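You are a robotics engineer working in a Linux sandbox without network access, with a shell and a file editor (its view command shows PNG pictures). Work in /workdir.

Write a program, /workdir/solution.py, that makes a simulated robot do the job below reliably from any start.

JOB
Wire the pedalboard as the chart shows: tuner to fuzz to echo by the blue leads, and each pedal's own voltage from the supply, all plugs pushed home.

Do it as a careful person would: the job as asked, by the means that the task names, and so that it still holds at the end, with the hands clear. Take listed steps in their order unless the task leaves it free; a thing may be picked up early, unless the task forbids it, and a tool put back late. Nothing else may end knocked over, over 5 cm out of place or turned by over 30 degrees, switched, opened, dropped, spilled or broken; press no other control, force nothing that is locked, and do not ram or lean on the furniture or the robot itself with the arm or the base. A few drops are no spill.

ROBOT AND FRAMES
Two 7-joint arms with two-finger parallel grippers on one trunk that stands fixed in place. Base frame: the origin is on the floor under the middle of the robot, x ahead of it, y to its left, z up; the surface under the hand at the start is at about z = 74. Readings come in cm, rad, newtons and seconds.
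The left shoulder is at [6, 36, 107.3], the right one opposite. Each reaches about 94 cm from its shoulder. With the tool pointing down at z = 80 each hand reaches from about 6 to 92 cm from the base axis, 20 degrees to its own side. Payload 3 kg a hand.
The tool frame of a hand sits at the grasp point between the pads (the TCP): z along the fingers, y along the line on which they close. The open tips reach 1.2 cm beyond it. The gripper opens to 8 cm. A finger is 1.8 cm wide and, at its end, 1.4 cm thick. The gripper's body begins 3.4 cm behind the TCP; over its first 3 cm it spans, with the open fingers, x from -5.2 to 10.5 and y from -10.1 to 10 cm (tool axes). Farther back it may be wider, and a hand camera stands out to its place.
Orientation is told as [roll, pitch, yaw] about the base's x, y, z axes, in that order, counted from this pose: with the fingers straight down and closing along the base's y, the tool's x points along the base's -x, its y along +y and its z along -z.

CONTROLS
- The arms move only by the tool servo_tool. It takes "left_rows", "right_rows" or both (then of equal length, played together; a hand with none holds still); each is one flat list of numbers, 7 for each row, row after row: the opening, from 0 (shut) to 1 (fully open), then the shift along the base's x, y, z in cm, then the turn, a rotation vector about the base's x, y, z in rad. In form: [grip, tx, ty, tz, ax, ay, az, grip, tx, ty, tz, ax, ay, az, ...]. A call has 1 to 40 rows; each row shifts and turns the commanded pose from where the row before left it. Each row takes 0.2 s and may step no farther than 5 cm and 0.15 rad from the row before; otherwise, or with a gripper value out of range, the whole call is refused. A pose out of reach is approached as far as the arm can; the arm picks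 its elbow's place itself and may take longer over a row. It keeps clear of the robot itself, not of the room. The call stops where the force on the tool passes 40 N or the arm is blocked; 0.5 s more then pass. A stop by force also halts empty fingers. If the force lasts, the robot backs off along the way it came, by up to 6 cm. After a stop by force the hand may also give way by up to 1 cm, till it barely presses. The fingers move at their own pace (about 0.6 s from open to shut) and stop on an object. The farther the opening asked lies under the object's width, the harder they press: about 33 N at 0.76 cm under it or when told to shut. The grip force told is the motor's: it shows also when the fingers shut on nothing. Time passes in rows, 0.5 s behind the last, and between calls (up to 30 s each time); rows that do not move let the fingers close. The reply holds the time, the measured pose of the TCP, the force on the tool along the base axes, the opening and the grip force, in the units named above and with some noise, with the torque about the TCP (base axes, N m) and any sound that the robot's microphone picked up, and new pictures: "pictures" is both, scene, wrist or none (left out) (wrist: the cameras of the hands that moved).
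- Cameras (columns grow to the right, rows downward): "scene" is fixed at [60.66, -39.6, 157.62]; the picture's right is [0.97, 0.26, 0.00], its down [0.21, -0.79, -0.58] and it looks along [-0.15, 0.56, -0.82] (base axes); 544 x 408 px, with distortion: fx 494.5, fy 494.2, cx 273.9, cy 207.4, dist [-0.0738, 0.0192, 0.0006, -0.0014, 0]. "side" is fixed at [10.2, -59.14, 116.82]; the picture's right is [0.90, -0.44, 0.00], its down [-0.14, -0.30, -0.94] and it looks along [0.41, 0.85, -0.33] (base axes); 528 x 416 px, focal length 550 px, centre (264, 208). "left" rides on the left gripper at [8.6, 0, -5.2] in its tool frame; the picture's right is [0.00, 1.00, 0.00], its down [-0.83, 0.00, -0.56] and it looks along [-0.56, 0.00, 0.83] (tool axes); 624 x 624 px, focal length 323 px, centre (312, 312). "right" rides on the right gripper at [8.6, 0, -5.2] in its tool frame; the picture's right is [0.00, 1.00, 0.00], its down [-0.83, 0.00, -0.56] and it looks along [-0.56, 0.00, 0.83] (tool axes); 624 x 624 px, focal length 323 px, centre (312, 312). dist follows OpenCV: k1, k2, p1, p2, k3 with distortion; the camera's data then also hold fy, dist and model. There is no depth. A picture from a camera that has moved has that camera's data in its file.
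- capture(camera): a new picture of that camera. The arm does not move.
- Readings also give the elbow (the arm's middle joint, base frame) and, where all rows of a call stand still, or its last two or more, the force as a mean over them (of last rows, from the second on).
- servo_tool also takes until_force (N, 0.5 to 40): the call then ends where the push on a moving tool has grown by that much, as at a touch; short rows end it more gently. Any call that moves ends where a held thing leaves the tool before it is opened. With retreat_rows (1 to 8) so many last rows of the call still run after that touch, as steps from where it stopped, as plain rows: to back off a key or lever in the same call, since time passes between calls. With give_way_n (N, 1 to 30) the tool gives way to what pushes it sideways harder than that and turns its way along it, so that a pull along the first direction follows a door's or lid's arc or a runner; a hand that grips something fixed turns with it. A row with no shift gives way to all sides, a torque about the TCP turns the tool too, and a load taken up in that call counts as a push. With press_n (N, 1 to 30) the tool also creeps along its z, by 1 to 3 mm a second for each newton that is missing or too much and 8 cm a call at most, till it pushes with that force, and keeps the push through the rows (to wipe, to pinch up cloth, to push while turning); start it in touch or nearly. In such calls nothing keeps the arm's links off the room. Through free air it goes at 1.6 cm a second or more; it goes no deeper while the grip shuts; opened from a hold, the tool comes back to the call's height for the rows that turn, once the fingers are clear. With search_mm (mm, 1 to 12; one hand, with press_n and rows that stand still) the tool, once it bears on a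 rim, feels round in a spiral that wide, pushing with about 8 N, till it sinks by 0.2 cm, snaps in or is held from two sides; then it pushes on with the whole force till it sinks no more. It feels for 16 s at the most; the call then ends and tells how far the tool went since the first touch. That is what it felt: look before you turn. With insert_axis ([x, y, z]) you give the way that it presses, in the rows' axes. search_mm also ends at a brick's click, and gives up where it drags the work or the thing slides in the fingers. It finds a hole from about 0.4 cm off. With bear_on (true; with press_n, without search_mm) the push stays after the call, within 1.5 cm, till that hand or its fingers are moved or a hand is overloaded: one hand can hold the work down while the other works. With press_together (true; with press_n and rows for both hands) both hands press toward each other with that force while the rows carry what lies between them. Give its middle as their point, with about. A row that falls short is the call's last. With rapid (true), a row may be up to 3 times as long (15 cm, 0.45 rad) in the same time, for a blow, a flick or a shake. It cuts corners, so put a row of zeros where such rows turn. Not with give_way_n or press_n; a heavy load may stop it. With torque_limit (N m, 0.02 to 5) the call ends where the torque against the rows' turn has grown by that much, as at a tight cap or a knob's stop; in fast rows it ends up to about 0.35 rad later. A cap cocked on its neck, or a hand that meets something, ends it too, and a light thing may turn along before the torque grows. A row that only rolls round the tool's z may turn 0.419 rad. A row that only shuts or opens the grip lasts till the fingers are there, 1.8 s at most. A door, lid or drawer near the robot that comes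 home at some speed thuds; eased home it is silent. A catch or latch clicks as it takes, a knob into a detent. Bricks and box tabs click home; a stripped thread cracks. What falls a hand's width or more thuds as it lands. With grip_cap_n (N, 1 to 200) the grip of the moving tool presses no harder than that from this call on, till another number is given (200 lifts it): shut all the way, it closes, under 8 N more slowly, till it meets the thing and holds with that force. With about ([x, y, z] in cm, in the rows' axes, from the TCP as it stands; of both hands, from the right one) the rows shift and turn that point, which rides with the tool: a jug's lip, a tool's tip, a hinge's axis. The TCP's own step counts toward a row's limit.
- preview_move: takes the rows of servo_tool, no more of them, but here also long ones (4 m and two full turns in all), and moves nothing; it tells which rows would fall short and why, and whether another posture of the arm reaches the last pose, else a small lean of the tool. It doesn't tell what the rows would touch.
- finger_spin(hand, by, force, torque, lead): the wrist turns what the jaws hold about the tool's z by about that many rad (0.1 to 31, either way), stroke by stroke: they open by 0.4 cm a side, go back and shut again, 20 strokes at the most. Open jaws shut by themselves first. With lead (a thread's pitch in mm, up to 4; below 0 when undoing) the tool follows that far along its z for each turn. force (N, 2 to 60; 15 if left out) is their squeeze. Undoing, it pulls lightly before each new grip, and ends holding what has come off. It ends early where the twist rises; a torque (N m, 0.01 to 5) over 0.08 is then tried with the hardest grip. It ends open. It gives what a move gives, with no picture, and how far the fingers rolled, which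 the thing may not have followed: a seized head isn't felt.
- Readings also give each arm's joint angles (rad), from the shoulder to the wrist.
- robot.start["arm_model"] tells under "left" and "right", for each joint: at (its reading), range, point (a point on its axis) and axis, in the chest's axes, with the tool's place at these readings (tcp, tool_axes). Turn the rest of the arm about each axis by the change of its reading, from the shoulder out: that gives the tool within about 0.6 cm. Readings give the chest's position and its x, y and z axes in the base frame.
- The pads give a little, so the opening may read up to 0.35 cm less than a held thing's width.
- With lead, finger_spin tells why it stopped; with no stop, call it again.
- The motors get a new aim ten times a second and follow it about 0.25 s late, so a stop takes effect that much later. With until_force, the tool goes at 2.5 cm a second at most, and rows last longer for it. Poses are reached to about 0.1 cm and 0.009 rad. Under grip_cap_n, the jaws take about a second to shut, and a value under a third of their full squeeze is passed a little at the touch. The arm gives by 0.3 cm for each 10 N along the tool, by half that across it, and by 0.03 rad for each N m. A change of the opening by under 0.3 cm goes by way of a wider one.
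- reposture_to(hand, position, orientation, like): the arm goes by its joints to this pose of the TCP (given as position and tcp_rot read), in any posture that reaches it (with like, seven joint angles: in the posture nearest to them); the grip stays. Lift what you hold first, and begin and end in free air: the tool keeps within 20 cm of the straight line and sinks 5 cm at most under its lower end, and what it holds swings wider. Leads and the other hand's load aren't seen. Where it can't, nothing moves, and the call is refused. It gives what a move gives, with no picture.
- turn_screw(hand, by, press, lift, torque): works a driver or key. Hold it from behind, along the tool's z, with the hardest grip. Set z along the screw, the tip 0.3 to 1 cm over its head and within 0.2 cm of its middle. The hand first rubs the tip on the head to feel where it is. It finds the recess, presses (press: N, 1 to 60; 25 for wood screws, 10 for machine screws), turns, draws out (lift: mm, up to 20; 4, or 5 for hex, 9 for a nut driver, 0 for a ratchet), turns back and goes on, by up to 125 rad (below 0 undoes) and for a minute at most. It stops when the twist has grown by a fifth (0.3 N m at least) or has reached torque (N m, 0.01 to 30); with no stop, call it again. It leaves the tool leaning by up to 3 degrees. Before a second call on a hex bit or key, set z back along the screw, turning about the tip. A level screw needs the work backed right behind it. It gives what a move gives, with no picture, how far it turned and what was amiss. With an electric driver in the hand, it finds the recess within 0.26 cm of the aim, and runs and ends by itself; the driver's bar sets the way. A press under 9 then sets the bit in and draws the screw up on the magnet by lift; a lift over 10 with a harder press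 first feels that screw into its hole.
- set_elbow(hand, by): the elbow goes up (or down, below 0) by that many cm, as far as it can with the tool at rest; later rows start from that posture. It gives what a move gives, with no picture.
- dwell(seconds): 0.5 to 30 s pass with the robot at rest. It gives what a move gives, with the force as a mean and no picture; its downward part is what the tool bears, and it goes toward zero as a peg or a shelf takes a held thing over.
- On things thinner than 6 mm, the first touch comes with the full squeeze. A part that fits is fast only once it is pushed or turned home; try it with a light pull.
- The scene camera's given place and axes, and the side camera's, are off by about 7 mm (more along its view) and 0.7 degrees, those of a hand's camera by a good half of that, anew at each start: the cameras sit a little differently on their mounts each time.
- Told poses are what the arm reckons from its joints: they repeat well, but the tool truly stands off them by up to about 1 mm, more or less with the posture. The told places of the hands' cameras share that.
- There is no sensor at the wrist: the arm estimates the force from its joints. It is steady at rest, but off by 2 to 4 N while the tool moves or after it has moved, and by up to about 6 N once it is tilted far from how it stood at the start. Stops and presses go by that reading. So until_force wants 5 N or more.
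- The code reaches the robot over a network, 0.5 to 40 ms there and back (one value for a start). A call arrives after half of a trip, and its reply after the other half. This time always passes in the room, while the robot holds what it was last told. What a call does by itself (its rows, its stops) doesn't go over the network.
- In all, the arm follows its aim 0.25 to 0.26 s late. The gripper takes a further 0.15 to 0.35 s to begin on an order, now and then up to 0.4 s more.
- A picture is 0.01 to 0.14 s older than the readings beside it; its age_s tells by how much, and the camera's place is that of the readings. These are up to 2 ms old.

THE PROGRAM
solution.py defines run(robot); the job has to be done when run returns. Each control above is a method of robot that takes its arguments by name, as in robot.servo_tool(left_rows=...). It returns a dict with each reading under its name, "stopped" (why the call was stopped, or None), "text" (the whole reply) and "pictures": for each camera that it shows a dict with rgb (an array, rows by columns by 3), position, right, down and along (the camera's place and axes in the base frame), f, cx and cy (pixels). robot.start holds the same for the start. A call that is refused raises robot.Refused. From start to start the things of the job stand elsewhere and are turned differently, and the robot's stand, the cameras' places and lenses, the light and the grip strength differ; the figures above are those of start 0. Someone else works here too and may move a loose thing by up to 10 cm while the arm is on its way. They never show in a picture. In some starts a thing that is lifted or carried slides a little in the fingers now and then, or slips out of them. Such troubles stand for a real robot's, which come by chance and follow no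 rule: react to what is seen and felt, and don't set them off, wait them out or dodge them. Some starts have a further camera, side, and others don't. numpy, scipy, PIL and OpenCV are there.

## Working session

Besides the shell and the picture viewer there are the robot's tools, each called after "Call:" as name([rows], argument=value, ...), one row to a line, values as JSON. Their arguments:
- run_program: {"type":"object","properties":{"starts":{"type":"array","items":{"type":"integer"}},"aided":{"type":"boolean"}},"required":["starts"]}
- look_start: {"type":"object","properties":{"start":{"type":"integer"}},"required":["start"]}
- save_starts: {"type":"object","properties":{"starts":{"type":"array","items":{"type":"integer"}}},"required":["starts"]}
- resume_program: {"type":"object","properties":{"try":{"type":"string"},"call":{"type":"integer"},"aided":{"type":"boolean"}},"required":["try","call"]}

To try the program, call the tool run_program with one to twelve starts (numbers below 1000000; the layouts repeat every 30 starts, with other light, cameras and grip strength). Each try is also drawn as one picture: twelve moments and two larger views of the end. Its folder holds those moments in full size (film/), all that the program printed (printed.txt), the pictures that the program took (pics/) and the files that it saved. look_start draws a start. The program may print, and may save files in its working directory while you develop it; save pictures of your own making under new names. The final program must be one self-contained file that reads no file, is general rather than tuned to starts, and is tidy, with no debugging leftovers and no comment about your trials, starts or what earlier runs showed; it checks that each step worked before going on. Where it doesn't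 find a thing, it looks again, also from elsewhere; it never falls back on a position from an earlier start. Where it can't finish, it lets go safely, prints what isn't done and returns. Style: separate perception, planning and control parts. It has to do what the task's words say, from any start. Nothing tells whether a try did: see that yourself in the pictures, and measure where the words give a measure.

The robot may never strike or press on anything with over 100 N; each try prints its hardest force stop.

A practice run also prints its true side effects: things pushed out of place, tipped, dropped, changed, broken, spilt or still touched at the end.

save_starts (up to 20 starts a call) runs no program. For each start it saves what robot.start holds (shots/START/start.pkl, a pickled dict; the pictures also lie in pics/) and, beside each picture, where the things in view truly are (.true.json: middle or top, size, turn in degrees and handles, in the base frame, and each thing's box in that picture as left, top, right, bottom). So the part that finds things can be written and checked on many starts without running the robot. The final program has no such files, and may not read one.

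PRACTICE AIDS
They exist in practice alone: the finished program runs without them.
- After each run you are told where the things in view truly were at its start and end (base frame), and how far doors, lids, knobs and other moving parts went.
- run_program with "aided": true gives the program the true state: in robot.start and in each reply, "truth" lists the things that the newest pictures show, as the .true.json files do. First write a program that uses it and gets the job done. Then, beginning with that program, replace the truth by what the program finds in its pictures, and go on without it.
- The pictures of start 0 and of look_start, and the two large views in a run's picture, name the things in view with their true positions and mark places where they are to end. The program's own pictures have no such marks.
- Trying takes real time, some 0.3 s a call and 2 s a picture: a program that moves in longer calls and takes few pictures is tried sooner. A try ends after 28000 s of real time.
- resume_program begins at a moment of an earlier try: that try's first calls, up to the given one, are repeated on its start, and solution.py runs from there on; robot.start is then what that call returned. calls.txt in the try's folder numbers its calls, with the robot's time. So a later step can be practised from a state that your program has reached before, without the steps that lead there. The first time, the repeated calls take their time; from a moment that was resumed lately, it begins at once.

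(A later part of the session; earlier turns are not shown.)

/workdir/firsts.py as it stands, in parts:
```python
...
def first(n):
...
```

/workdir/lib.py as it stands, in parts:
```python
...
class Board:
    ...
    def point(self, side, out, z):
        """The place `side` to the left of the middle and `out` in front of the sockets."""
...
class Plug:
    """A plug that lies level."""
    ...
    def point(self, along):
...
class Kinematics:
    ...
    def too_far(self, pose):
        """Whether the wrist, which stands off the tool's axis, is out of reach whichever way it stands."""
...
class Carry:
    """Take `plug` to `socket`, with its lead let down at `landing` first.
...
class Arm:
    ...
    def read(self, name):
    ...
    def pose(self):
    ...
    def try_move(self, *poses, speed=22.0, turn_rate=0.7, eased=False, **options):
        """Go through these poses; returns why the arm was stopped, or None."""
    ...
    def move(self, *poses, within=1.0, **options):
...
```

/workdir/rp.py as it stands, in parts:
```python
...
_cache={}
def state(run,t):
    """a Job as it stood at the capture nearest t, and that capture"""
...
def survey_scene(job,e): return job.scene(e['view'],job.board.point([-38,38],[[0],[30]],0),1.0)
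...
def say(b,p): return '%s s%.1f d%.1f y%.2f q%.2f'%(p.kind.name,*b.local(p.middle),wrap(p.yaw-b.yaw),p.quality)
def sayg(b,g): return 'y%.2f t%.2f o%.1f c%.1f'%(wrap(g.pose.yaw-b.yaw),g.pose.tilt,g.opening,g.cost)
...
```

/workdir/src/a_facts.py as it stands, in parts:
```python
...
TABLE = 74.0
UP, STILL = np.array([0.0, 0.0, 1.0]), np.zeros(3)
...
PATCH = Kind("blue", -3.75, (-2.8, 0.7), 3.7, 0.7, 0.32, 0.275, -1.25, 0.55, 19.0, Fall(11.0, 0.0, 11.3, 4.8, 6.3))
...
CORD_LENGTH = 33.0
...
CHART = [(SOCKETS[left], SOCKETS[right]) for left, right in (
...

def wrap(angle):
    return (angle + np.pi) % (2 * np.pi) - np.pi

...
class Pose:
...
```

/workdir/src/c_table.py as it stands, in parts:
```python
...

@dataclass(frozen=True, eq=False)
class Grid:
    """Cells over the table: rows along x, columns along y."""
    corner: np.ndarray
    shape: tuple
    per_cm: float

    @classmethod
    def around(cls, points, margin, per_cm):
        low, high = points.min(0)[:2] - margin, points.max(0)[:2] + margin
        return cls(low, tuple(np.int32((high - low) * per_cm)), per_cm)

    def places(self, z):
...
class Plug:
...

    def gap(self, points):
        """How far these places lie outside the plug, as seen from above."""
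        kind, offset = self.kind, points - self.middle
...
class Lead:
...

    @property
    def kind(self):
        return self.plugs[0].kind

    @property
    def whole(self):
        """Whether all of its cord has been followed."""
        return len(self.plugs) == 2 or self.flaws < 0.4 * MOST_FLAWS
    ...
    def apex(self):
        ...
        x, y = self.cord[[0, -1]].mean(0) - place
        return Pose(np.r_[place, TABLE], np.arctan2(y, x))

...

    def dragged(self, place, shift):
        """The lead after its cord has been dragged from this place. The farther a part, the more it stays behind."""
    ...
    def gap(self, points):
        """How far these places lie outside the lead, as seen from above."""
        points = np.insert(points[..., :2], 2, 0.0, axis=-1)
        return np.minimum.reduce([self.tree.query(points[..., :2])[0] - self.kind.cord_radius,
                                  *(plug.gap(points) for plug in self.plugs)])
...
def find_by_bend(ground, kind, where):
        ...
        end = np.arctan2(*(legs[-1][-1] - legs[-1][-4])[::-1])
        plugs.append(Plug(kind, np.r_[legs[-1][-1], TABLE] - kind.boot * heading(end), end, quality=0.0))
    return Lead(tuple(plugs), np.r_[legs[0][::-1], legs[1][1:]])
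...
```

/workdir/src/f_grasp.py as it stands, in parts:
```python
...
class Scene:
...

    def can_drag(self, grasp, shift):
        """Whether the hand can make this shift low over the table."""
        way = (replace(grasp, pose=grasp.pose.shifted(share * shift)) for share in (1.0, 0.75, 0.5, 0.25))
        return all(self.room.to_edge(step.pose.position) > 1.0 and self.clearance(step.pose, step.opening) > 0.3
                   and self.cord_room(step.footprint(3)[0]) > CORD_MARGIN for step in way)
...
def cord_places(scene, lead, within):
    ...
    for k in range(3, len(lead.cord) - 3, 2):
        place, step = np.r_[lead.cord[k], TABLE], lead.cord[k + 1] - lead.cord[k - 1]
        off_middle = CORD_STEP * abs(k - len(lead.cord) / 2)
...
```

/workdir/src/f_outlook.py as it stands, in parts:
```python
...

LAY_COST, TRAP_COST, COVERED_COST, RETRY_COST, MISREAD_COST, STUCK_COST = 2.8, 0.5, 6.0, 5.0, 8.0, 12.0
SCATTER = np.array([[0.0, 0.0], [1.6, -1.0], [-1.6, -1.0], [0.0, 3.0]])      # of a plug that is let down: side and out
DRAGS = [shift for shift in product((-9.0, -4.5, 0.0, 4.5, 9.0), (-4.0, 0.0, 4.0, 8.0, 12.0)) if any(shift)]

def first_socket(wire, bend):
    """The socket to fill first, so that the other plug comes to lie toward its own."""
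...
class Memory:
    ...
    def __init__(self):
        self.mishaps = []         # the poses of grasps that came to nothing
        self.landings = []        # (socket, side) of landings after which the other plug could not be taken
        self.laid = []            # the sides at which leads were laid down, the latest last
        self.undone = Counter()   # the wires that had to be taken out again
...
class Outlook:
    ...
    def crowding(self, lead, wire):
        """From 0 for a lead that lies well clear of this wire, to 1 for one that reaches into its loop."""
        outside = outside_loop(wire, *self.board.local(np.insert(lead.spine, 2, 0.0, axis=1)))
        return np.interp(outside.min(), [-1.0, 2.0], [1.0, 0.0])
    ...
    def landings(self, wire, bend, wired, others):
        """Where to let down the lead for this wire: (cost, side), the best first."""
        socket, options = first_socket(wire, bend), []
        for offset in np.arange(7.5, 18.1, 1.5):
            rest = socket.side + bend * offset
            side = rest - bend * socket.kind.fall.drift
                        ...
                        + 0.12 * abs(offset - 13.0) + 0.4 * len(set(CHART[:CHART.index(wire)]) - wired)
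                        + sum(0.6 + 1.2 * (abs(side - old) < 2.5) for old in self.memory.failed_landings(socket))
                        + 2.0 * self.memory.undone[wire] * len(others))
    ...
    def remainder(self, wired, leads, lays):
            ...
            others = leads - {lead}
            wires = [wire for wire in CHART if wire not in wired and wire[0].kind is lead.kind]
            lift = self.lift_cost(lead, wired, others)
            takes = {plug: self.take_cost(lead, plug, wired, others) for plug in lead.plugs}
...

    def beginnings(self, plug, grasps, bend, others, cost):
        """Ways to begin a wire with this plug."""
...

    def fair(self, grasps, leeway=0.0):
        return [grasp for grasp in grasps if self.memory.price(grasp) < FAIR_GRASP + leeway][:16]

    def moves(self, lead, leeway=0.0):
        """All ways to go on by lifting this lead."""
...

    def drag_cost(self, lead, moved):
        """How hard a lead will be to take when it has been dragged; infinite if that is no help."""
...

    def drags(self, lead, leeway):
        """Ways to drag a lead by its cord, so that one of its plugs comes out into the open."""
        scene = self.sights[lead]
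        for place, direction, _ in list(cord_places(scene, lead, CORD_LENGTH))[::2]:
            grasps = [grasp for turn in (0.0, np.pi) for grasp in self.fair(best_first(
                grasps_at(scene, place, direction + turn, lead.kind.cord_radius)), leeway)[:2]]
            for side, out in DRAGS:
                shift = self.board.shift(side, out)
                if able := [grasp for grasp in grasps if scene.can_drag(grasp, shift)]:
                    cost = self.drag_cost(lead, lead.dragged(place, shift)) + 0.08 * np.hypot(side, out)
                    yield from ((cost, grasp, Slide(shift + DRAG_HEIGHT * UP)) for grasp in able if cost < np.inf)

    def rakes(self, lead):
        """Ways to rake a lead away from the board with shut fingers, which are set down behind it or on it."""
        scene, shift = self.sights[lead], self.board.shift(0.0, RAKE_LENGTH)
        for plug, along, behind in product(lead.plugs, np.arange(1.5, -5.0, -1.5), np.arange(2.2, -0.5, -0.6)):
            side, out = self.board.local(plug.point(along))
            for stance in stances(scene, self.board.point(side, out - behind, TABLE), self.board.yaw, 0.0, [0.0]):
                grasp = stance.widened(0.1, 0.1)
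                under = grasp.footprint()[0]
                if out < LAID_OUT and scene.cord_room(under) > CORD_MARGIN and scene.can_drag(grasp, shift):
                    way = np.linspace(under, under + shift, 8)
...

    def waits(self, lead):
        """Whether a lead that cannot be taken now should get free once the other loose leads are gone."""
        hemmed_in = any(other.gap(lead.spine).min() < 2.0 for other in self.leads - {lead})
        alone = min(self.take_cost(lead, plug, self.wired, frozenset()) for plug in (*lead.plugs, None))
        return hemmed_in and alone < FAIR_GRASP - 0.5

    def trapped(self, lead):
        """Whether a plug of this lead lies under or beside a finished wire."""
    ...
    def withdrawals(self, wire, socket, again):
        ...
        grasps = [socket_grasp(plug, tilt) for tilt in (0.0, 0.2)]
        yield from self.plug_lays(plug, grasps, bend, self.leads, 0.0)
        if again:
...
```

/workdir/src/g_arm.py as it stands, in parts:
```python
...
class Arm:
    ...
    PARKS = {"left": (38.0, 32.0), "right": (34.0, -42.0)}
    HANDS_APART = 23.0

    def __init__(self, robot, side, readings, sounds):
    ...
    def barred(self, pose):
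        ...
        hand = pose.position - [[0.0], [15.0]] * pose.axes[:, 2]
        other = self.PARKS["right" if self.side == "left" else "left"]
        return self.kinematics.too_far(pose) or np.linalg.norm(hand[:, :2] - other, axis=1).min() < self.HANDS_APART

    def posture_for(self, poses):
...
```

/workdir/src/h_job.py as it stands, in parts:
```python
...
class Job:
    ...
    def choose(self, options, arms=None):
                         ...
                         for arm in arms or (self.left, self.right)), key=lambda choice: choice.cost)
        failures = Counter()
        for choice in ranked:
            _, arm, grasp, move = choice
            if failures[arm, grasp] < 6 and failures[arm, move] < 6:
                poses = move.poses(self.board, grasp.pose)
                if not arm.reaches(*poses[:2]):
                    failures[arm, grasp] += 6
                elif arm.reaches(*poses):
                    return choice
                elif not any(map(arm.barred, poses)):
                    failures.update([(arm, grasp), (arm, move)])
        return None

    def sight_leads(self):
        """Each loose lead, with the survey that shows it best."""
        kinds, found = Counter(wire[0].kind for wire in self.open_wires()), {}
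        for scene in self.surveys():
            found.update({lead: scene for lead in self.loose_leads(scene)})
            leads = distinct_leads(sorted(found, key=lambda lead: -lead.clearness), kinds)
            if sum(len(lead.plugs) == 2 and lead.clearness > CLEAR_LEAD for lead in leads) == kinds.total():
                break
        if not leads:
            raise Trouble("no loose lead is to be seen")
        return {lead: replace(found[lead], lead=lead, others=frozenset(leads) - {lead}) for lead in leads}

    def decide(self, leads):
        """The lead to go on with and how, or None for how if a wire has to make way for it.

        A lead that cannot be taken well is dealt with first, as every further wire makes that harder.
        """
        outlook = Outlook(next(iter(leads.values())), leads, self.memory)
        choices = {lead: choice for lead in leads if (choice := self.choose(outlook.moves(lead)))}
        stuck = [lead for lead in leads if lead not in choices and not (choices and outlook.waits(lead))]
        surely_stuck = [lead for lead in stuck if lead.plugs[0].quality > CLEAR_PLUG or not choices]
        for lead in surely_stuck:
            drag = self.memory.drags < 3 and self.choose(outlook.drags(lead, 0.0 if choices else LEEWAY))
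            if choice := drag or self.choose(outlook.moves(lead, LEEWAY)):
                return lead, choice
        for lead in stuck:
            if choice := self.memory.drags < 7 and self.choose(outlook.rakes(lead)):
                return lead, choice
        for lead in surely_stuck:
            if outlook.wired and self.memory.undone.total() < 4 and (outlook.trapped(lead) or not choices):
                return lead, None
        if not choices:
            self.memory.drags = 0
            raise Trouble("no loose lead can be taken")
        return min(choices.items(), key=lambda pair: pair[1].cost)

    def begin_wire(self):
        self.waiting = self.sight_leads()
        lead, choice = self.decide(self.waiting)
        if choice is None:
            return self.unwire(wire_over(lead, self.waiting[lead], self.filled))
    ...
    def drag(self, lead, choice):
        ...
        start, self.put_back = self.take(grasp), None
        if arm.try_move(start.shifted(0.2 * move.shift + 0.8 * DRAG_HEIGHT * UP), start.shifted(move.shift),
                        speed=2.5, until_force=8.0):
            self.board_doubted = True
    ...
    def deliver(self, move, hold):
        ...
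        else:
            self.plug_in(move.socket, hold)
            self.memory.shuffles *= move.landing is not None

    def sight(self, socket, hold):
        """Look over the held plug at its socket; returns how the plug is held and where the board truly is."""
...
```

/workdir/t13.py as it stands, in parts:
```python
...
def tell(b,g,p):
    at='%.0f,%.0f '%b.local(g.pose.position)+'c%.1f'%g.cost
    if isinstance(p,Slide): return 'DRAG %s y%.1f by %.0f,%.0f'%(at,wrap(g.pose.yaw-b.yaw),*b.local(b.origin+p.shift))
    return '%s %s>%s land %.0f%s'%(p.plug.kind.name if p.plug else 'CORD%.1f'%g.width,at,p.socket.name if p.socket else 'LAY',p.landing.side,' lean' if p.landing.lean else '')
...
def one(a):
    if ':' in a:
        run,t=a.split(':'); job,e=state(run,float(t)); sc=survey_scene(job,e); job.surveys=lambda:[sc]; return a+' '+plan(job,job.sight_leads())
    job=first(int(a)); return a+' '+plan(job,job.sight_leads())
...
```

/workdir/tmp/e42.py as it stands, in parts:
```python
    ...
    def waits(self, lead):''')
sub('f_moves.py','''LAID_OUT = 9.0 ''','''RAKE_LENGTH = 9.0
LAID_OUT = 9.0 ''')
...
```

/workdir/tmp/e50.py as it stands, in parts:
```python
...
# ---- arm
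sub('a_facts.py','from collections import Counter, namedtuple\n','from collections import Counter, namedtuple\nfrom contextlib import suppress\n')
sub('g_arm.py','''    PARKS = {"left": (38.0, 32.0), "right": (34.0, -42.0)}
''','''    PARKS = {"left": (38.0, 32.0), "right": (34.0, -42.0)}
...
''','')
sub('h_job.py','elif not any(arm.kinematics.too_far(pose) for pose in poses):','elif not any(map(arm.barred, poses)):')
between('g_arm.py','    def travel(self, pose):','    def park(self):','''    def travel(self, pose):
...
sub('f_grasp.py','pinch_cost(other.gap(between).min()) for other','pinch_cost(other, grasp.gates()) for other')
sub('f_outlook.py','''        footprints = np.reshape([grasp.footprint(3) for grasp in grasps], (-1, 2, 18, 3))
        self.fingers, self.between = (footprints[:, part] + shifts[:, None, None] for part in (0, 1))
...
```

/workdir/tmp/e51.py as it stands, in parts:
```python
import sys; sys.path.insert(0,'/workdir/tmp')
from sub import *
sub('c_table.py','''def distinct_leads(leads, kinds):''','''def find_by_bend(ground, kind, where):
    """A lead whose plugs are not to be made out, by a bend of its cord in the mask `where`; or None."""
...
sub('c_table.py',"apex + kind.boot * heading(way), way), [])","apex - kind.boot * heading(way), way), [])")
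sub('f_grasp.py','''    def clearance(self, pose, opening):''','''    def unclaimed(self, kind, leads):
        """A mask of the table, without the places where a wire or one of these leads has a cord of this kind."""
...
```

```bash
cd /workdir && cat > tmp/e52.py <<'E'
import sys; sys.path.insert(0,'/workdir/tmp')
from sub import *
# ---- Lead
between('c_table.py','    def dragged(self, place, shift):','    def gap(self, points):\n        """How far these places lie outside the lead','''    def dragged(self, place, shift, swing):
        """The lead after its cord has been dragged from this place, and its nearer end has been swung round it.

        The farther a part, the more it stays behind.
        """
        away = CORD_STEP * (np.arange(len(self.cord)) - np.linalg.norm(self.cord - place[:2], axis=1).argmin())
        along = heading(self.apex.yaw) * (shift @ heading(self.apex.yaw))
        shifts = (np.outer(np.interp(abs(away), [18.0, 24.0], [1.0, 0.0]), along)
                  + np.outer(np.interp(abs(away), [7.0, 24.0], [1.0, 0.0]), shift - along))
        swings = swing * (away * away.sum() <= 0)
        turns = Rotation.from_rotvec(np.outer(swings, UP))
        plugs = (replace(plug, middle=place + turns[end].apply(plug.middle - place) + shifts[end],
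                         yaw=plug.yaw + swings[end]) for plug, end in zip(self.plugs, (0, -1)))
        cord = place + turns.apply(on_table(self.cord) - place) + shifts
        return replace(self, plugs=tuple(plugs), cord=cord[:, :2])

''')
sub('c_table.py',"points = np.insert(points[..., :2], 2, 0.0, axis=-1)\n","points = on_table(points)\n")
sub('c_table.py','''    @property
    def clearness(self):''','''    @property
    def sure(self):
        """Whether this is beyond doubt a lead."""
        return self.plugs[0].quality > CLEAR_PLUG or len(self.plugs) == 2 and self.flaws < MOST_FLAWS / 2

    @property
    def clearness(self):''')
sub('a_facts.py','''def wrap(angle):''','''def on_table(points):
    """The places on the table that have the x and y of these."""
    return np.insert(points[..., :2], 2, TABLE, axis=-1)


def wrap(angle):''')
sub('c_table.py',"np.r_[legs[-1][-1], TABLE] - kind.boot","on_table(legs[-1][-1]) - kind.boot")
sub('c_table.py',"return Pose(np.r_[place, TABLE], np.arctan2(y, x))","return Pose(on_table(place), np.arctan2(y, x))")
sub('f_grasp.py',"np.r_[lead.cord[k], TABLE], lead","on_table(lead.cord[k]), lead")
sub('f_outlook.py',"np.insert(lead.spine, 2, 0.0, axis=1)","on_table(lead.spine)")
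# ---- Slide
between('f_moves.py','@dataclass(frozen=True, eq=False)\nclass Slide:',None,'''@dataclass(frozen=True, eq=False)
class Slide:
    """Push a plug into its socket, draw it out, or drag a lead over the table."""
    shift: np.ndarray
    turn: float = 0.0

    def end(self, pose):
        return Pose(pose.position + self.shift, pose.yaw + self.turn, pose.tilt)

    def poses(self, _, pose):
        return pose.at_height(FREE_HEIGHT), pose, self.end(pose)
''')
between('f_grasp.py','    def can_drag(self, grasp, shift):','        return all(self.room.to_edge(step','''    def can_drag(self, grasp, end):
        """Whether the hand can go to this pose low over the table."""
        way = (replace(grasp, pose=grasp.pose.toward(end, share)) for share in (1.0, 0.75, 0.5, 0.25))
''')
sub('h_job.py','''        if arm.try_move(start.shifted(0.2 * move.shift + 0.8 * DRAG_HEIGHT * UP), start.shifted(move.shift),
                        speed=2.5, until_force=8.0):''','''        end = move.end(start).shifted(DRAG_HEIGHT * UP)
        if arm.try_move(start.toward(end, 0.2).at_height(end.position[2]), end, speed=2.5, until_force=8.0):''')
# ---- Outlook
sub('f_outlook.py','''        self.landings = []        # (socket, side) of landings after which the other plug could not be taken
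''','''        self.landings = []        # (socket, side) of the latest landings after which the other plug could not be taken
''')
sub('f_outlook.py','''        socket, options = first_socket(wire, bend), []
''','''        socket, options = first_socket(wire, bend), []
        failed = self.memory.failed_landings(socket) if wired == self.wired and others <= self.leads else []
''')
sub('f_outlook.py','''+ sum(0.6 + 1.2 * (abs(side - old) < 2.5) for old in self.memory.failed_landings(socket))''','''+ sum(1.0 + 1.2 * (abs(side - old) < 2.5) for old in failed)''')
sub('f_outlook.py','''            wires = [wire for wire in CHART if wire not in wired and wire[0].kind is lead.kind]
            lift =''','''            wires = wires_for(lead.kind, wired)
            lift =''')
sub('f_outlook.py','''def first_socket(wire, bend):''','''def wires_for(kind, wired):
    """The wires that a lead of this kind can still become."""
    return [wire for wire in CHART if wire not in wired and wire[0].kind is kind]


def first_socket(wire, bend):''')
between('f_outlook.py','    def beginnings(self, plug','    def fair(self','''    def beginnings(self, plug, grasps, bend, wires, others, cost):
        """Ways to begin one of these wires with this plug."""
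        for wire in wires:
            later = self.remainder(self.wired | {wire}, others, 2)
            for landing_cost, side in self.landings(wire, bend, self.wired, others)[:4]:
                yield from self.carries(plug, grasps, cost + landing_cost + later,
                                        first_socket(wire, bend), Landing.by_plug(plug.kind.fall, side, bend))

    def places(self, slots, others, to_beat=np.inf):
        """What it costs to lay down a lead like each of `slots`, as (cost, side); more if the rest gets no easier."""
        reluctance = 0.5 * max(self.memory.shuffles - 1, 0) ** 2
        later = {laid: self.remainder(self.wired, others | {laid}, 1) for laid in slots}
        return [(reluctance + self.lay_cost(laid, self.wired, others) + cost + IDLE_COST * (cost > to_beat),
                 self.slots[laid]) for laid, cost in later.items()]

    def plug_lays(self, plug, grasps, bend, places, cost):
        """Ways to lay a lead down anew by this plug."""
        fall = replace(plug.kind.fall, bow=0.5 * plug.kind.fall.bow)
        for later, side in places:
            landing = Landing.by_plug(fall, side + bend * (BEND_RADIUS + 0.6 - fall.drift), bend)
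            yield from self.carries(plug, grasps, cost + later + 0.3, None, landing)

    def cord_lays(self, lead, grasps, places, cost):
        """Ways to lay a lead down anew by its cord."""
        spread = lead.kind.fall.spread
        for (later, side), grasp in product(places, grasps):
            landing = Landing.by_cord(self.board, lead, grasp.pose, side)
            askew = abs(abs(landing.turn) - np.pi / 2) * (1.0 if lead.kind is PATCH else 0.7)
            if askew < 0.7 and landing.out > 21.0 and self.free(side - spread, side + spread + 1.5 + 3.0 * askew):
                yield from self.carries(None, [grasp], cost + later + 2.0 * askew ** 2, None, landing)

''')
between('f_outlook.py','    def moves(self, lead, leeway=0.0):','    def drag_cost(self','''    def moves(self, lead, leeway=0.0, stuck=()):
        """All ways to go on by lifting this lead; if it is to make way for `stuck` leads, those that do so."""
        scene, others = self.sights[lead], self.leads - {lead}
        wires, slots = wires_for(lead.kind, self.wired), [laid for laid in self.slots if laid.kind is lead.kind]
        for way in map(self.way_out, stuck):
            wires = [wire for wire in wires if outside_loop(wire, *self.board.local(way)).min() > 2.0]
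            slots = [laid for laid in slots
                     if laid.gap(way).min() > 1.0 and self.lay_cost(laid, self.wired, others) < LAY_COST + 1.0]
        ways = {plug: self.fair(plug_grasps(scene, plug), leeway) for plug in lead.plugs if plug.quality}
        settled = self.memory.layer(lead, self.board) and any(ways.values()) and not stuck
        places = self.places(slots, others, self.remainder(self.wired, self.leads, 1) - 1.0 if settled else np.inf)
        cost, misread = self.lift_cost(lead, self.wired, others), MISREAD_COST * lead.doubt
        for plug, grasps in ways.items():
            if grasps:
                yield from self.beginnings(plug, grasps, lead.bend(plug), wires, others, cost + misread)
                yield from self.plug_lays(plug, grasps, lead.bend(plug), places, cost + misread)
        yield from self.cord_lays(lead, self.fair(bend_grasps(scene, lead), leeway), places, cost + 0.3 * misread)

    # ---- Freeing a lead that is stuck ----

    def way_out(self, lead):
        """The places that a lead covers, and those that it has to cross to get clear of the board."""
        spine = on_table(lead.spine)
        out = np.clip(LAID_OUT - self.board.local(spine)[1].min(), 0.0, 8.0)
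        return np.linspace(spine, spine + self.board.shift(0.0, out), 8)

    def in_way(self, stuck):
        """The leads that lie in the way of the stuck ones, the nearest first."""
        leads = [lead for lead in self.leads - set(stuck) if any(lead.gap(self.way_out(one)).min() < 0.5 for one in stuck)]
        return sorted(leads, key=lambda lead: min(lead.gap(one.spine).min() for one in stuck))

''')
between('f_outlook.py','    def drags(self, lead, leeway):','    def rakes(self','''    def drags(self, lead, leeway):
        """Ways to drag a lead by its cord, so that one of its plugs comes out into the open.

        Fingers at a slant swing the cord round as they shut; the hand turns on the way to make up for that.
        """
        scene = self.sights[lead]
        for place, direction, off_middle in list(cord_places(scene, lead, CORD_LENGTH))[::2]:
            slants = {grasp: wrap(grasp.pose.yaw - facing) for facing in (direction, direction + np.pi) for grasp
                      in self.fair(best_first(grasps_at(scene, place, facing, lead.kind.cord_radius)), leeway)[:2]}
            for (side, out), swing in product(DRAGS, (0.0, -0.7, 0.7) if off_middle > 11.0 else (0.0,)):
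                shift = self.board.shift(side, out)
                slides = {grasp: Slide(shift, swing - slant) for grasp, slant in slants.items()}
                if able := [grasp for grasp in slides if scene.can_drag(grasp, slides[grasp].end(grasp.pose))]:
                    cost = self.drag_cost(lead, lead.dragged(place, shift, swing))
                    cost += 0.08 * np.hypot(side, out) + 0.6 * abs(swing)
                    yield from ((cost, grasp, slides[grasp]) for grasp in able if cost < np.inf)

''')
sub('f_outlook.py','''if out < LAID_OUT and scene.cord_room(under) > CORD_MARGIN and scene.can_drag(grasp, shift):''','''if (out < LAID_OUT and scene.cord_room(under) > CORD_MARGIN
                        and scene.can_drag(grasp, grasp.pose.shifted(shift))):''')
between('f_outlook.py','    def waits(self, lead):','    def trapped(self','''    def waits(self, lead):
        """Whether a lead that cannot be taken now should get free once the other loose leads are gone."""
        now, alone = (min(self.take_cost(lead, plug, self.wired, others) for plug in (*lead.plugs, None))
                      for others in (self.leads - {lead}, frozenset()))
        return alone < min(FAIR_GRASP - 0.5, now - 0.5)

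''')
between('f_outlook.py','        yield from self.plug_lays(plug, grasps, bend, self.leads, 0.0)',None,'''        places = self.places([laid for laid in self.slots if laid.kind is plug.kind], self.leads)
        yield from self.plug_lays(plug, grasps, bend, places, 0.0)
        yield from self.beginnings(plug, grasps, bend, [wire] if again else [], self.leads, 0.0)
''')
sub('f_outlook.py','''LAY_COST, TRAP_COST, COVERED_COST, RETRY_COST, MISREAD_COST, STUCK_COST = 2.8, 0.5, 6.0, 5.0, 8.0, 12.0
''','''LAY_COST, TRAP_COST, COVERED_COST, RETRY_COST = 2.8, 0.5, 6.0, 5.0
IDLE_COST, MISREAD_COST, STUCK_COST = 6.0, 8.0, 12.0
''')
# ---- Job
between('h_job.py','    def sight_leads(self):','    def begin_wire(self):','''    def sight_leads(self):
        """Each loose lead, with the survey that shows it best."""
        kinds, found, scenes = Counter(wire[0].kind for wire in self.open_wires()), {}, []
        for scene in self.surveys():
            scenes.append(scene)
            found.update({lead: scene for lead in self.loose_leads(scene)})
            leads = distinct_leads(sorted(found, key=lambda lead: -lead.clearness), kinds)
            if sum(len(lead.plugs) == 2 and lead.clearness > CLEAR_LEAD for lead in leads) == kinds.total():
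                break
        for scene, kind in product(scenes, kinds):
            missing = sum(lead.kind is kind for lead in leads) < kinds[kind]
            if missing and (lead := find_by_bend(scene.ground, kind, scene.unclaimed(kind, leads))):
                found[lead] = scene
                leads.append(lead)
        if not leads:
            raise Trouble("no loose lead is to be seen")
        return {lead: replace(found[lead], lead=lead, others=frozenset(leads) - {lead}) for lead in leads}

    def decide(self, leads):
        """The lead to go on with and how, or None for how if a wire has to make way for it.

        A lead that cannot be taken well is dealt with first, as every further wire makes that harder.
        """
        memory, outlook = self.memory, Outlook(next(iter(leads.values())), leads, self.memory)
        choices = {lead: choice for lead in leads if (choice := self.choose(outlook.moves(lead)))}
        stuck = [lead for lead in leads if lead not in choices and not (choices and outlook.waits(lead))]
        surely_stuck = [lead for lead in stuck if lead.sure or not choices]
        for lead in outlook.in_way(surely_stuck):
            if choice := memory.shuffles < 4 and self.choose(outlook.moves(lead, stuck=surely_stuck)):
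                return lead, choice
        for lead in surely_stuck:
            drag = memory.drags < 3 and self.choose(outlook.drags(lead, 0.0 if choices else LEEWAY))
            if choice := drag or self.choose(outlook.moves(lead, LEEWAY)):
                return lead, choice
        for lead in stuck:
            if choice := memory.drags < 7 and self.choose(outlook.rakes(lead)):
                return lead, choice
        for lead in surely_stuck:
            if outlook.wired and memory.undone.total() < 4 and (outlook.trapped(lead) or not choices):
                return lead, None
        if not choices:
            memory.drags = 0
            raise Trouble("no loose lead can be taken")
        return min(choices.items(), key=lambda pair: pair[1].cost)

''')
sub('h_job.py','''            self.plug_in(move.socket, hold)
            self.memory.shuffles *= move.landing is not None
''','''            self.plug_in(move.socket, hold)
            if move.landing is None:
                self.memory.shuffles, self.memory.landings = 0, []
''')
E
python tmp/e52.py && python build.py && sed -i "s/wrap(g.pose.yaw-b.yaw),\*b.local(b.origin+p.shift))/wrap(g.pose.yaw-b.yaw),*b.local(b.origin+p.shift))+' turn %.1f'%p.turn/" t13.py && time python t13.py > tmp/plan_new.txt; diff <(sed 's/ [0-9]*s |/ |/' tmp/plan_after.txt) <(sed 's/ [0-9]*s |/ |/' tmp/plan_new.txt) | grep '^>' | cut -c1-200
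```

```text
> 0 u2u2a2a2 L20 R-25 l 6.9 CORD0.6 -6,10 c0.7>LAY land -24 | B+1(13,17)[0.0 0.0 0.4] C+1(-17,15)[0.0 0.3 0.9] D-1(8,12)[0.5 1.0 0.1] A+1(-26,9)[0.1 0.0 0.1]
> 2 a2u2u2a2 L24 R-22 l 3.5 blue -16,9 c0.3>echo in land -2 | C+1(-11,20)[0.0 1.1 0.5] D-1(25,12)[0.0 0.0 0.1] A+1(23,18)[0.0 0.0 0.1]
> 3 a2u2a2u2? L21 R-26 l 9.6 blue 11,16 c0.0>echo in land -3 | lay(U-8,18)>16[0.1 0.4] D-1(5,12)[0.0 2.3 1.6] C+1(-20,20)[0.0 1.0 0.1] A+1(13,9)[0.0 0.0 0.1]
> 8 a2u2u2a2 L16 R-30 l 7.1 CORD0.6 1,8 c0.5>LAY land -28 | C-1(4,14)[0.0 0.0 1.5] B-1(15,20)[0.0 0.0 0.8] D-1(-20,14)[0.0 0.7 0.1] A+1(-30,9)[0.1 0.0 0.7]
> 9 a2u2u2a2 L30 R-16 l 6.9 blue -8,12 c0.1>echo in land -8 | C+1(-9,19)[0.1 2.3 1.3] D-1(15,8)[0.7 1.0 0.1] A+1(23,12)[0.0 0.0 0.1]
> 11 a2u2u2a2 L22 R-24 l 9.4 blue 18,19 c0.0>fuzz out land -6 | lay(U-3,5)>20[1.6 0.5] D-1(10,8)[1.0 0.5 1.9] C+1(-25,17)[0.0 0.5 0.1] A+1(18,9)[0.0 0.0 0.1]
> 12 a2a2u2u2 L28 R-18 l 5.0 blue -13,9 c1.0>echo in land -5 | A+1(21,13)[0.0 0.0 0.9] C+1(-9,19)[1.0 0.5 0.6] D-1(26,8)[0.0 0.5 0.1]
> 13 u2u2a2a2 L22 R-23 l 6.1 blue -21,9 c1.2>echo in land -3 | D-1(10,10)[1.8 0.5 1.2] C+1(-22,17)[0.0 1.0 0.2] A+1(17,18)[0.0 0.0 0.1]
> 14 a2a2u2u2 L21 R-26 l 19.7 black -25,13 c0.5>LAY land 23 | B-1(-16,6)[12.0 0.1 0.3] D-1(13,11)[0.7 0.5 0.5] C+1(18,9)[0.0 0.0 0.5] A+1(6,18)[0.4 1.0 0.1]
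> 15 a2u2a2u2 L25 R-22 l 5.0 black -6,23 c1.1>supply 9 V land 1 | B-1(-13,8)[0.2 0.4 0.3] D-1(20,9)[0.7 0.5 0.1] A+1(23,19)[0.0 0.0 0.1]
> 16 a2u2u2a1 L26 R-20 l 7.4 CORD0.6 -0,8 c0.2>LAY land -14 | A-1(12,19)[0.0 0.0 2.1] C+1(-4,19)[0.0 0.7 0.7] B-1(-11,9)[0.0 0.0 0.3] D-1(29,10)[0.0 0.5 0.1]
> 17 u2a2a2u2 L24 R-22 l 3.6 DRAG -15,6 c1.6 y0.4 by -4,8 turn 0.9 | 
> 18 a2u2u2a2 L24 R-23 l 9.1 blue 22,12 c0.0>LAY land 20 | B+1(-19,8)[2.0 0.0 0.9] C+1(-20,17)[0.0 0.5 0.5] D-1(14,10)[0.9 1.0 0.1] A+1(19,9)[0.0 0.0 0.1]
> 19 a2a2u2u2 L27 R-20 l 9.2 blue 15,14 c0.2>tuner out land 7 | lay(U2,6)>-14[0.1 0.0] C-1(-4,14)[0.0 0.5 0.5] B-1(-11,9)[0.0 0.0 0.3] D-1(24,7)[0.2 0.8 0.1]
> 20 a2u2a2u2 L22 R-25 l 6.2 blue -11,9 c1.6>echo in land -3 | C+1(-25,20)[0.0 0.3 1.3] D-1(18,9)[1.7 1.0 0.1] A+1(21,13)[0.0 0.1 0.1]
> 21 u2a2u2a2? L18 R-29 l 6.3 blue -25,7 c0.7>echo in land -8 | C+1(11,11)[1.0 0.1 1.6] D-1(-25,11)[0.1 0.0 0.1] A+1(18,14)[0.0 0.6 0.5]
> 25 a2a2u2u2 L21 R-25 l 9.2 CORD0.6 1,6 c3.2>LAY land -23 lean | B+1(6,15)[0.0 0.3 0.3] C+1(-17,20)[0.0 0.5 0.1] D-1(16,13)[0.0 1.0 0.1] A+1(-26,9)[0.5 0.0 0.1]
> 27 a2u2a2u2 L24 R-24 l 6.6 blue -20,8 c1.0>echo in land -6 | D-1(20,8)[1.0 0.3 1.5] A+1(17,13)[0.0 0.1 0.5] C+1(-23,19)[0.1 1.0 0.6]
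> 28 a2a2u2u2 L22 R-25 l 7.1 CORD0.4 3,6 c1.0>LAY land 17 | B+1(-23,10)[0.0 0.0 0.3] C+1(-18,18)[0.0 0.5 0.5] D-1(21,9)[0.2 0.5 0.1] A+1(18,13)[0.0 0.0 0.1]
real	2m28.260s
user	4m50.505s
sys	0m0.599s
```

```bash
cd /workdir && python - <<'E'
s=open('t13.py').read()
s=s.replace("""        run,t=a.split(':'); job,e=state(run,float(t)); sc=survey_scene(job,e); job.surveys=lambda:[sc]; return a+' '+plan(job,job.sight_leads())""",
"""        run,t,*laid=a.split(':'); job,e=state(run,float(t)); job.memory.laid=[float(x) for x in laid]
        import rp; es=[x for x in rp._cache[run][1] if e['t']<=x['t']<e['t']+6 and x['pose'].position[2]>100]
        job.surveys=lambda:(survey_scene(job,x) for x in es); return a+' '+plan(job,job.sight_leads())""")
open('t13.py','w').write(s)
E
grep -o '^[0-9]* \| [0-9]*s ' tmp/plan_new.txt | tr -d '\n'; echo; python t13.py 035_start74:70 035_start74:156 035_start74:320:-22 035_start77:44 035_start77:77 035_start77:228 035_start77:344:10:24 035_start60:276:17 035_start69:100 035_start69:149 035_start69:340 035_start89:117 035_start89:263:-22 035_start81:318 | cut -c1-220; python - <<'E'
from ev import *
import glob,os
for d in sorted(glob.glob('runs/03[0-5]*')):
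    run=os.path.basename(d)
    if 'right' not in open(d+'/printed.txt').read(): continue
    try: R=rec(run)
    except Exception as e: continue
    ds=[(np.hypot(r['right_position'][0]-38,r['right_position'][1]-32),r['right_position'],r['right_tcp_rot']) for n,k,r in R[1:] if r and 'right_position' in r and r['t']>5]
    print(run,min(ds))
E
```

```text
0  7s 1  7s 2  6s 3  7s 4  7s 5  7s 6  7s 7  10s 8  11s 9  8s 10  7s 11  7s 12  12s 13  7s 14  7s 15  8s 16  7s 17  8s 18  7s 19  8s 20  7s 21  7s 22  7s 23  7s 24  7s 25  7s 26  7s 27  7s 28  7s 29  7s 
035_start74:70 a2a2u2u1 L20 R-26 l 6.7 black -25,19 c0.4>supply 9 V land 8 6s | B-1(-15,16)[0.0 1.4 0.4] D-1(13,11)[0.7 1.0 0.1] A+1(6,18)[0.4 1.1 0.1]
035_start74:156 a2u2u2 L20 R-26 l 12.5 black 13,11 c1.2>LAY land -23 4s | lay(U-4,2)>15[2.6 1.3] B-1(6,23)[0.0 0.4 0.4] D-1(-24,9)[1.6 0.0 0.1] A+1(12,9)[0.0 0.0 0.1]
035_start74:320:-22 a2u2 L20 R-26 l 11.4 black -18,11 c0.5>LAY land -23 2s | lay(U-4,2)>-16[2.5 1.4] B-1(-14,9)[0.0 0.0 0.4] D-1(-24,9)[1.6 0.0 0.1]
035_start77:44 u2a2a2u2 L24 R-22 l 23.0 blue 16,16 c0.7>LAY land 24 10s | lay(13,4)>10[12.0 0.0] B+1(-12,14)[2.6 0.0 0.4] D-1(-16,13)[0.2 0.5 0.5] C+1(8,9)[0.0 0.0 0.1] A+1(19,9)[0.0 0.0 0.1]
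035_start77:77 u2a2a2u1? L24 R-22 l 22.0 CORD0.4 1,14 c0.4>LAY land -18 7s | lay(-24,6)>-10[12.0 0.0] B-1(-7,9)[0.0 0.0 0.1] C+1(15,6)[1.3 0.0 1.0] D-1(-15,9)[0.4 0.0 0.1] A+1(19,13)[0.0 0.9 0.1]
035_start77:228 a2a2u1? L24 R-22 l 36.6 CORD0.4 -3,10 c1.5>LAY land 15 3s | lay(-24,6)>22[16.0 0.5] D??(U-1,22)[0.2 0.1] C+1(11,9)[0.0 0.0 0.1] A+1(19,9)[0.0 0.0 0.1]
035_start77:344:10:24 a2u1?a2 L24 R-22 l 33.0 CORD0.4 -3,10 c1.5>LAY land 8 3s | lay(-24,6)>-20[16.0 0.5] D-1(10,9)[0.0 0.0 1.2] C+1(21,10)[0.0 0.0 0.1] A+1(-23,9)[0.6 0.0 0.1]
035_start60:276:17 u2a2 L20 R-26 l 6.6 black 8,12 c4.6>supply 18 V land -13 lean 6s | A+1(15,9)[0.0 0.0 0.1]
035_start69:100 a2u2a1 L30 R-16 l 8.3 black -10,17 c2.0>supply 9 V land 6 4s | D-1(15,8)[0.7 1.0 0.5] A+1(23,12)[0.0 0.0 0.1]
035_start69:149 u2a2a1? L30 R-16 l 10.5 black 15,9 c1.9>supply 18 V land -14 4s | A+1(23,12)[0.0 0.0 0.5] lay(U8,18)>26[0.1 1.3] C+1(24,9)[0.0 0.0 0.7]
035_start69:340 a2 L30 R-16 l 11.0 CORD0.4 6,19 c1.9>LAY land 25 2s | C+1(24,9)[0.0 0.0 0.7]
035_start89:117 a2u2a2 L22 R-24 l 6.2 DRAG 16,20 c0.0 y-0.9 by 9,-4 turn 0.7 5s | 
035_start89:263:-22 a2u2 L22 R-24 l 6.5 DRAG 16,20 c0.0 y-0.9 by 9,-4 turn 0.7 2s | 
035_start81:318 u2a2 L18 R-30 l 8.7 black 10,8 c1.7>fuzz 9 V land -5 2s | A+1(18,14)[0.0 0.5 0.5]
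030_start0 (np.float64(23.65459786172659), [45.66, 9.62, 88.01], [0.0, -0.244, -0.059])
031_start17 (np.float64(13.506979677189126), [47.88, 22.79, 87.0], [0.0, 0.002, 2.602])
033_start46 (np.float64(39.57761993854608), [65.42, 3.46, 88.0], [-0.002, -0.248, 0.033])
033_start54 (np.float64(26.05395171562272), [55.72, 12.9, 107.18], [0.0, -0.258, 0.143])
035_start60 (np.float64(8.717763474653346), [45.87, 28.25, 101.11], [0.001, -0.417, 1.54])
035_start85 (np.float64(20.01779208604186), [54.88, 21.24, 106.98], [0.0, -0.004, 0.3])
```

```bash
cd /workdir && cat > tmp/e53.py <<'E'
import sys; sys.path.insert(0,'/workdir/tmp')
from sub import *
sub('g_arm.py','    HANDS_APART = 23.0\n','    HAND_ROOM = 15.0              # from the line along which the parked hand opens\n')
sub('g_arm.py','''        other = self.PARKS["right" if self.side == "left" else "left"]
        return self.kinematics.too_far(pose) or np.linalg.norm(hand[:, :2] - other, axis=1).min() < self.HANDS_APART
''','''        x, y = abs(hand[:, :2] - self.PARKS["right" if self.side == "left" else "left"]).T
        return self.kinematics.too_far(pose) or np.hypot(x, np.maximum(y - 10.0, 0)).min() < self.HAND_ROOM
''')
between('h_job.py','        failures = Counter()\n','    def sight_leads(self):','''        failures = Counter()
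        for choice in ranked:
            _, arm, grasp, move = choice
            tries = (arm, grasp), (arm, grasp, getattr(move, "socket", None)), (arm, move)
            if max(failures[key] for key in tries) < 6:
                poses = move.poses(self.board, grasp.pose)
                if not arm.reaches(*poses[:2]):
                    failures[arm, grasp] += 6
                elif arm.reaches(*poses):
                    return choice
                elif not any(map(arm.barred, poses)):
                    failures.update(tries[1:])
        return None

''')
sub('f_outlook.py','return alone < min(FAIR_GRASP - 0.5, now - 0.5)','return alone < min(FAIR_GRASP, now) - 1.0 and self.memory.shuffles < 3')
E
python tmp/e53.py && python build.py && python t13.py 25 035_start74:156 035_start74:320:-22 035_start60:276:17 035_start60:143:17 | cut -c1-220; cat > tmp/q8.py <<'E'
import sys; sys.path.insert(0,'/workdir')
from t13 import *
run,t=sys.argv[1].split(':'); job,e=state(run,float(t)); b=job.board; sc=survey_scene(job,e); job.surveys=lambda:[sc]
leads=job.sight_leads(); o=Outlook(sc,leads,job.memory)
for l in leads:
    print([say(b,p) for p in l.plugs],[[sayg(b,g) for g in plug_grasps(leads[l],p)[:4]] for p in l.plugs])
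    for c,g,m in sorted(o.moves(l),key=lambda x:x[0]+x[1].cost)[:int(sys.argv[2])]:
        ps=m.poses(b,g.pose); print('  %.1f'%(c+g.cost),tell(b,g,m),sayg(b,g),[int(job.left.reaches(*ps[:k])) for k in range(1,len(ps)+1)])
E
python tmp/q8.py 035_start60:276 8
```

```text
25 a2a2u2u2 L21 R-25 r 7.4 CORD0.6 1,7 c0.5>LAY land -21 5s | lay(16,13)>14[0.0 0.0] B+1(6,15)[0.0 0.3 0.3] C+1(11,9)[0.0 0.0 0.1] A+1(-22,9)[0.2 0.5 0.5] D-1(-17,16)[0.0 1.0 0.1]
035_start74:156 a2u2u2 L20 R-26 l 12.5 black 13,11 c1.2>LAY land -23 3s | lay(U-4,2)>15[2.6 1.3] B-1(6,23)[0.0 0.4 0.4] D-1(-24,9)[1.6 0.0 0.1] A+1(12,9)[0.0 0.0 0.1]
035_start74:320:-22 a2u2 L20 R-26 l 11.4 black -18,11 c0.5>LAY land -23 1s | lay(U-4,2)>-16[2.5 1.4] B-1(-14,9)[0.0 0.0 0.4] D-1(-24,9)[1.6 0.0 0.1]
035_start60:276:17 u2a2 L20 R-26 l 6.6 black 8,12 c4.6>supply 18 V land -13 lean 6s | A+1(15,9)[0.0 0.0 0.1]
035_start60:143:17 u2a2a1? L20 R-26 l 1.9 DRAG -2,22 c0.7 y-0.2 by 5,-4 turn -0.2 6s | 
['blue s15.2 d8.7 y0.11 q0.82', 'blue s22.2 d10.0 y0.28 q0.90'] [['y0.11 t0.00 o2.7 c0.0', 'y-0.06 t0.00 o3.0 c0.1', 'y0.29 t0.00 o3.0 c0.1', 'y-0.24 t0.00 o3.4 c0.2'], ['y0.28 t0.00 o2.7 c0.1', 'y0.45 t0.00 o3.0 c0.1', 'y0.10 t0.00 o3.0 c0.1', 'y0.63 t0.00 o3.4 c0.2']]
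  4.9 blue 15,10 c0.0>LAY land 17 y0.11 t0.00 o2.7 c0.0 [1, 1, 1, 1, 1, 1, 1, 1, 1, 1]
  4.9 blue 15,10 c0.1>LAY land 17 y-0.06 t0.00 o3.0 c0.1 [1, 1, 1, 1, 1, 1, 1, 1, 1, 1]
  4.9 blue 15,10 c0.1>LAY land 17 y0.29 t0.00 o3.0 c0.1 [1, 1, 1, 1, 1, 1, 1, 1, 1, 1]
  4.9 blue 22,11 c0.1>LAY land 20 y0.28 t0.00 o2.7 c0.1 [1, 1, 1, 1, 1, 1, 1, 1, 1, 1]
  5.0 blue 22,11 c0.1>LAY land -21 y0.28 t0.00 o2.7 c0.1 [1, 1, 1, 1, 1, 1, 1, 1, 1, 1]
  5.0 blue 22,11 c0.1>LAY land 20 y0.45 t0.00 o3.0 c0.1 [1, 1, 1, 1, 1, 1, 1, 1, 1, 1]
  5.0 blue 22,11 c0.1>LAY land 20 y0.10 t0.00 o3.0 c0.1 [1, 1, 1, 1, 1, 1, 1, 1, 1, 1]
  5.0 blue 22,11 c0.1>LAY land -21 y0.45 t0.00 o3.0 c0.1 [1, 1, 1, 1, 1, 1, 1, 1, 1, 1]
['black s9.4 d8.2 y1.91 q0.76', 'black s8.3 d11.7 y1.99 q0.82'] [[], ['y1.99 t0.00 o1.8 c2.5', 'y1.99 t0.00 o1.8 c2.6', 'y1.82 t0.00 o2.1 c3.1', 'y1.82 t0.00 o2.1 c3.4']]
  4.0 black 8,12 c2.5>supply 18 V land -14 y1.99 t0.00 o1.8 c2.5 [1, 1, 1, 0, 0, 0, 0, 0, 0, 0, 0]
  4.0 black 7,12 c2.6>supply 18 V land -14 y1.99 t0.00 o1.8 c2.6 [1, 1, 1, 0, 0, 0, 0, 0, 0, 0, 0]
  4.2 black 8,12 c2.5>supply 18 V land -16 y1.99 t0.00 o1.8 c2.5 [1, 1, 1, 0, 0, 0, 0, 0, 0, 0, 0]
  4.2 black 7,12 c2.6>supply 18 V land -16 y1.99 t0.00 o1.8 c2.6 [1, 1, 1, 0, 0, 0, 0, 0, 0, 0, 0]
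  4.3 black 8,12 c2.5>supply 18 V land -13 y1.99 t0.00 o1.8 c2.5 [1, 1, 1, 0, 0, 0, 0, 0, 0, 0, 0]
  4.3 black 8,12 c2.5>supply 18 V land -14 lean y1.99 t0.00 o1.8 c2.5 [1, 1, 1, 0, 0, 0, 0, 0, 0, 0, 0]
  4.3 black 7,12 c2.6>supply 18 V land -13 y1.99 t0.00 o1.8 c2.6 [1, 1, 1, 0, 0, 0, 0, 0, 0, 0, 0]
  4.3 black 7,12 c2.6>supply 18 V land -14 lean y1.99 t0.00 o1.8 c2.6 [1, 1, 1, 0, 0, 0, 0, 0, 0, 0, 0]
```

```bash
cd /workdir && cat > tmp/q9.py <<'E'
import sys; sys.path.insert(0,'/workdir')
from t13 import *
for n in (0,9,17,25,16):
    job=first(n); b=job.board; print('layout',n,b.origin,b.yaw, job.left.pose.position)
    for s,d in ((20,12),(8,12),(-8,12),(-20,12)):
        row=''
        for yaw in np.arange(-2.8,2.81,0.2):
            p=Pose(b.point(s,d,75.35),yaw); plug=Plug(PATCH,p.position,yaw)
            m=Carry(plug,None,Landing.by_plug(PATCH.fall,5.0,1)); ps=m.poses(b,p)
            k=0
            for k in (2,4,5,len(ps)):
                if not job.left.reaches(*ps[:k]): break
            else: k=0
            row+={2:'.',4:'u',5:'l',0:'#'}.get(k,'d')
        print('  ',s,row[:14],row[14],row[15:])
E
python tmp/q9.py
```

```text
layout 0 [58.42 13.75 77.93] -0.14854477610327654 [ 46.56  15.53 101.  ]
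   20 ############## # ###########lu.
   8 ############## # ###########u..
   -8 ############## # ##########....
   -20 ############## # #########.....
layout 9 [58.79  8.54 77.93] 0.17387910893343161 [ 46.97   6.46 101.  ]
   20 ############## # ##########uu..
   8 ############## # #######u#u....
   -8 ############## # ######lu......
   -20 ############## # ######l.......
layout 17 [66.23 12.25 77.94] 0.007342136761124115 [ 54.23  12.16 101.  ]
   20 ############## # #########uu...
   8 ############## # ########uu....
   -8 ############## # #######lu.....
   -20 ############## # #######l......
layout 25 [68.44 14.17 77.93] -0.08806059182488893 [ 56.49  15.22 101.  ]
   20 ############## # #########duu..
   8 ############## # ########ddu...
   -8 ############## # #######ll.....
   -20 ############## # #######l......
layout 16 [77.69  8.82 77.94] -0.057472475286628764 [ 65.71   9.5  101.  ]
   20 ############## # ###########u..
   8 ############## # ###########...
   -8 ###########ll# # #########.....
   -20 ###########ll# # ########......
```

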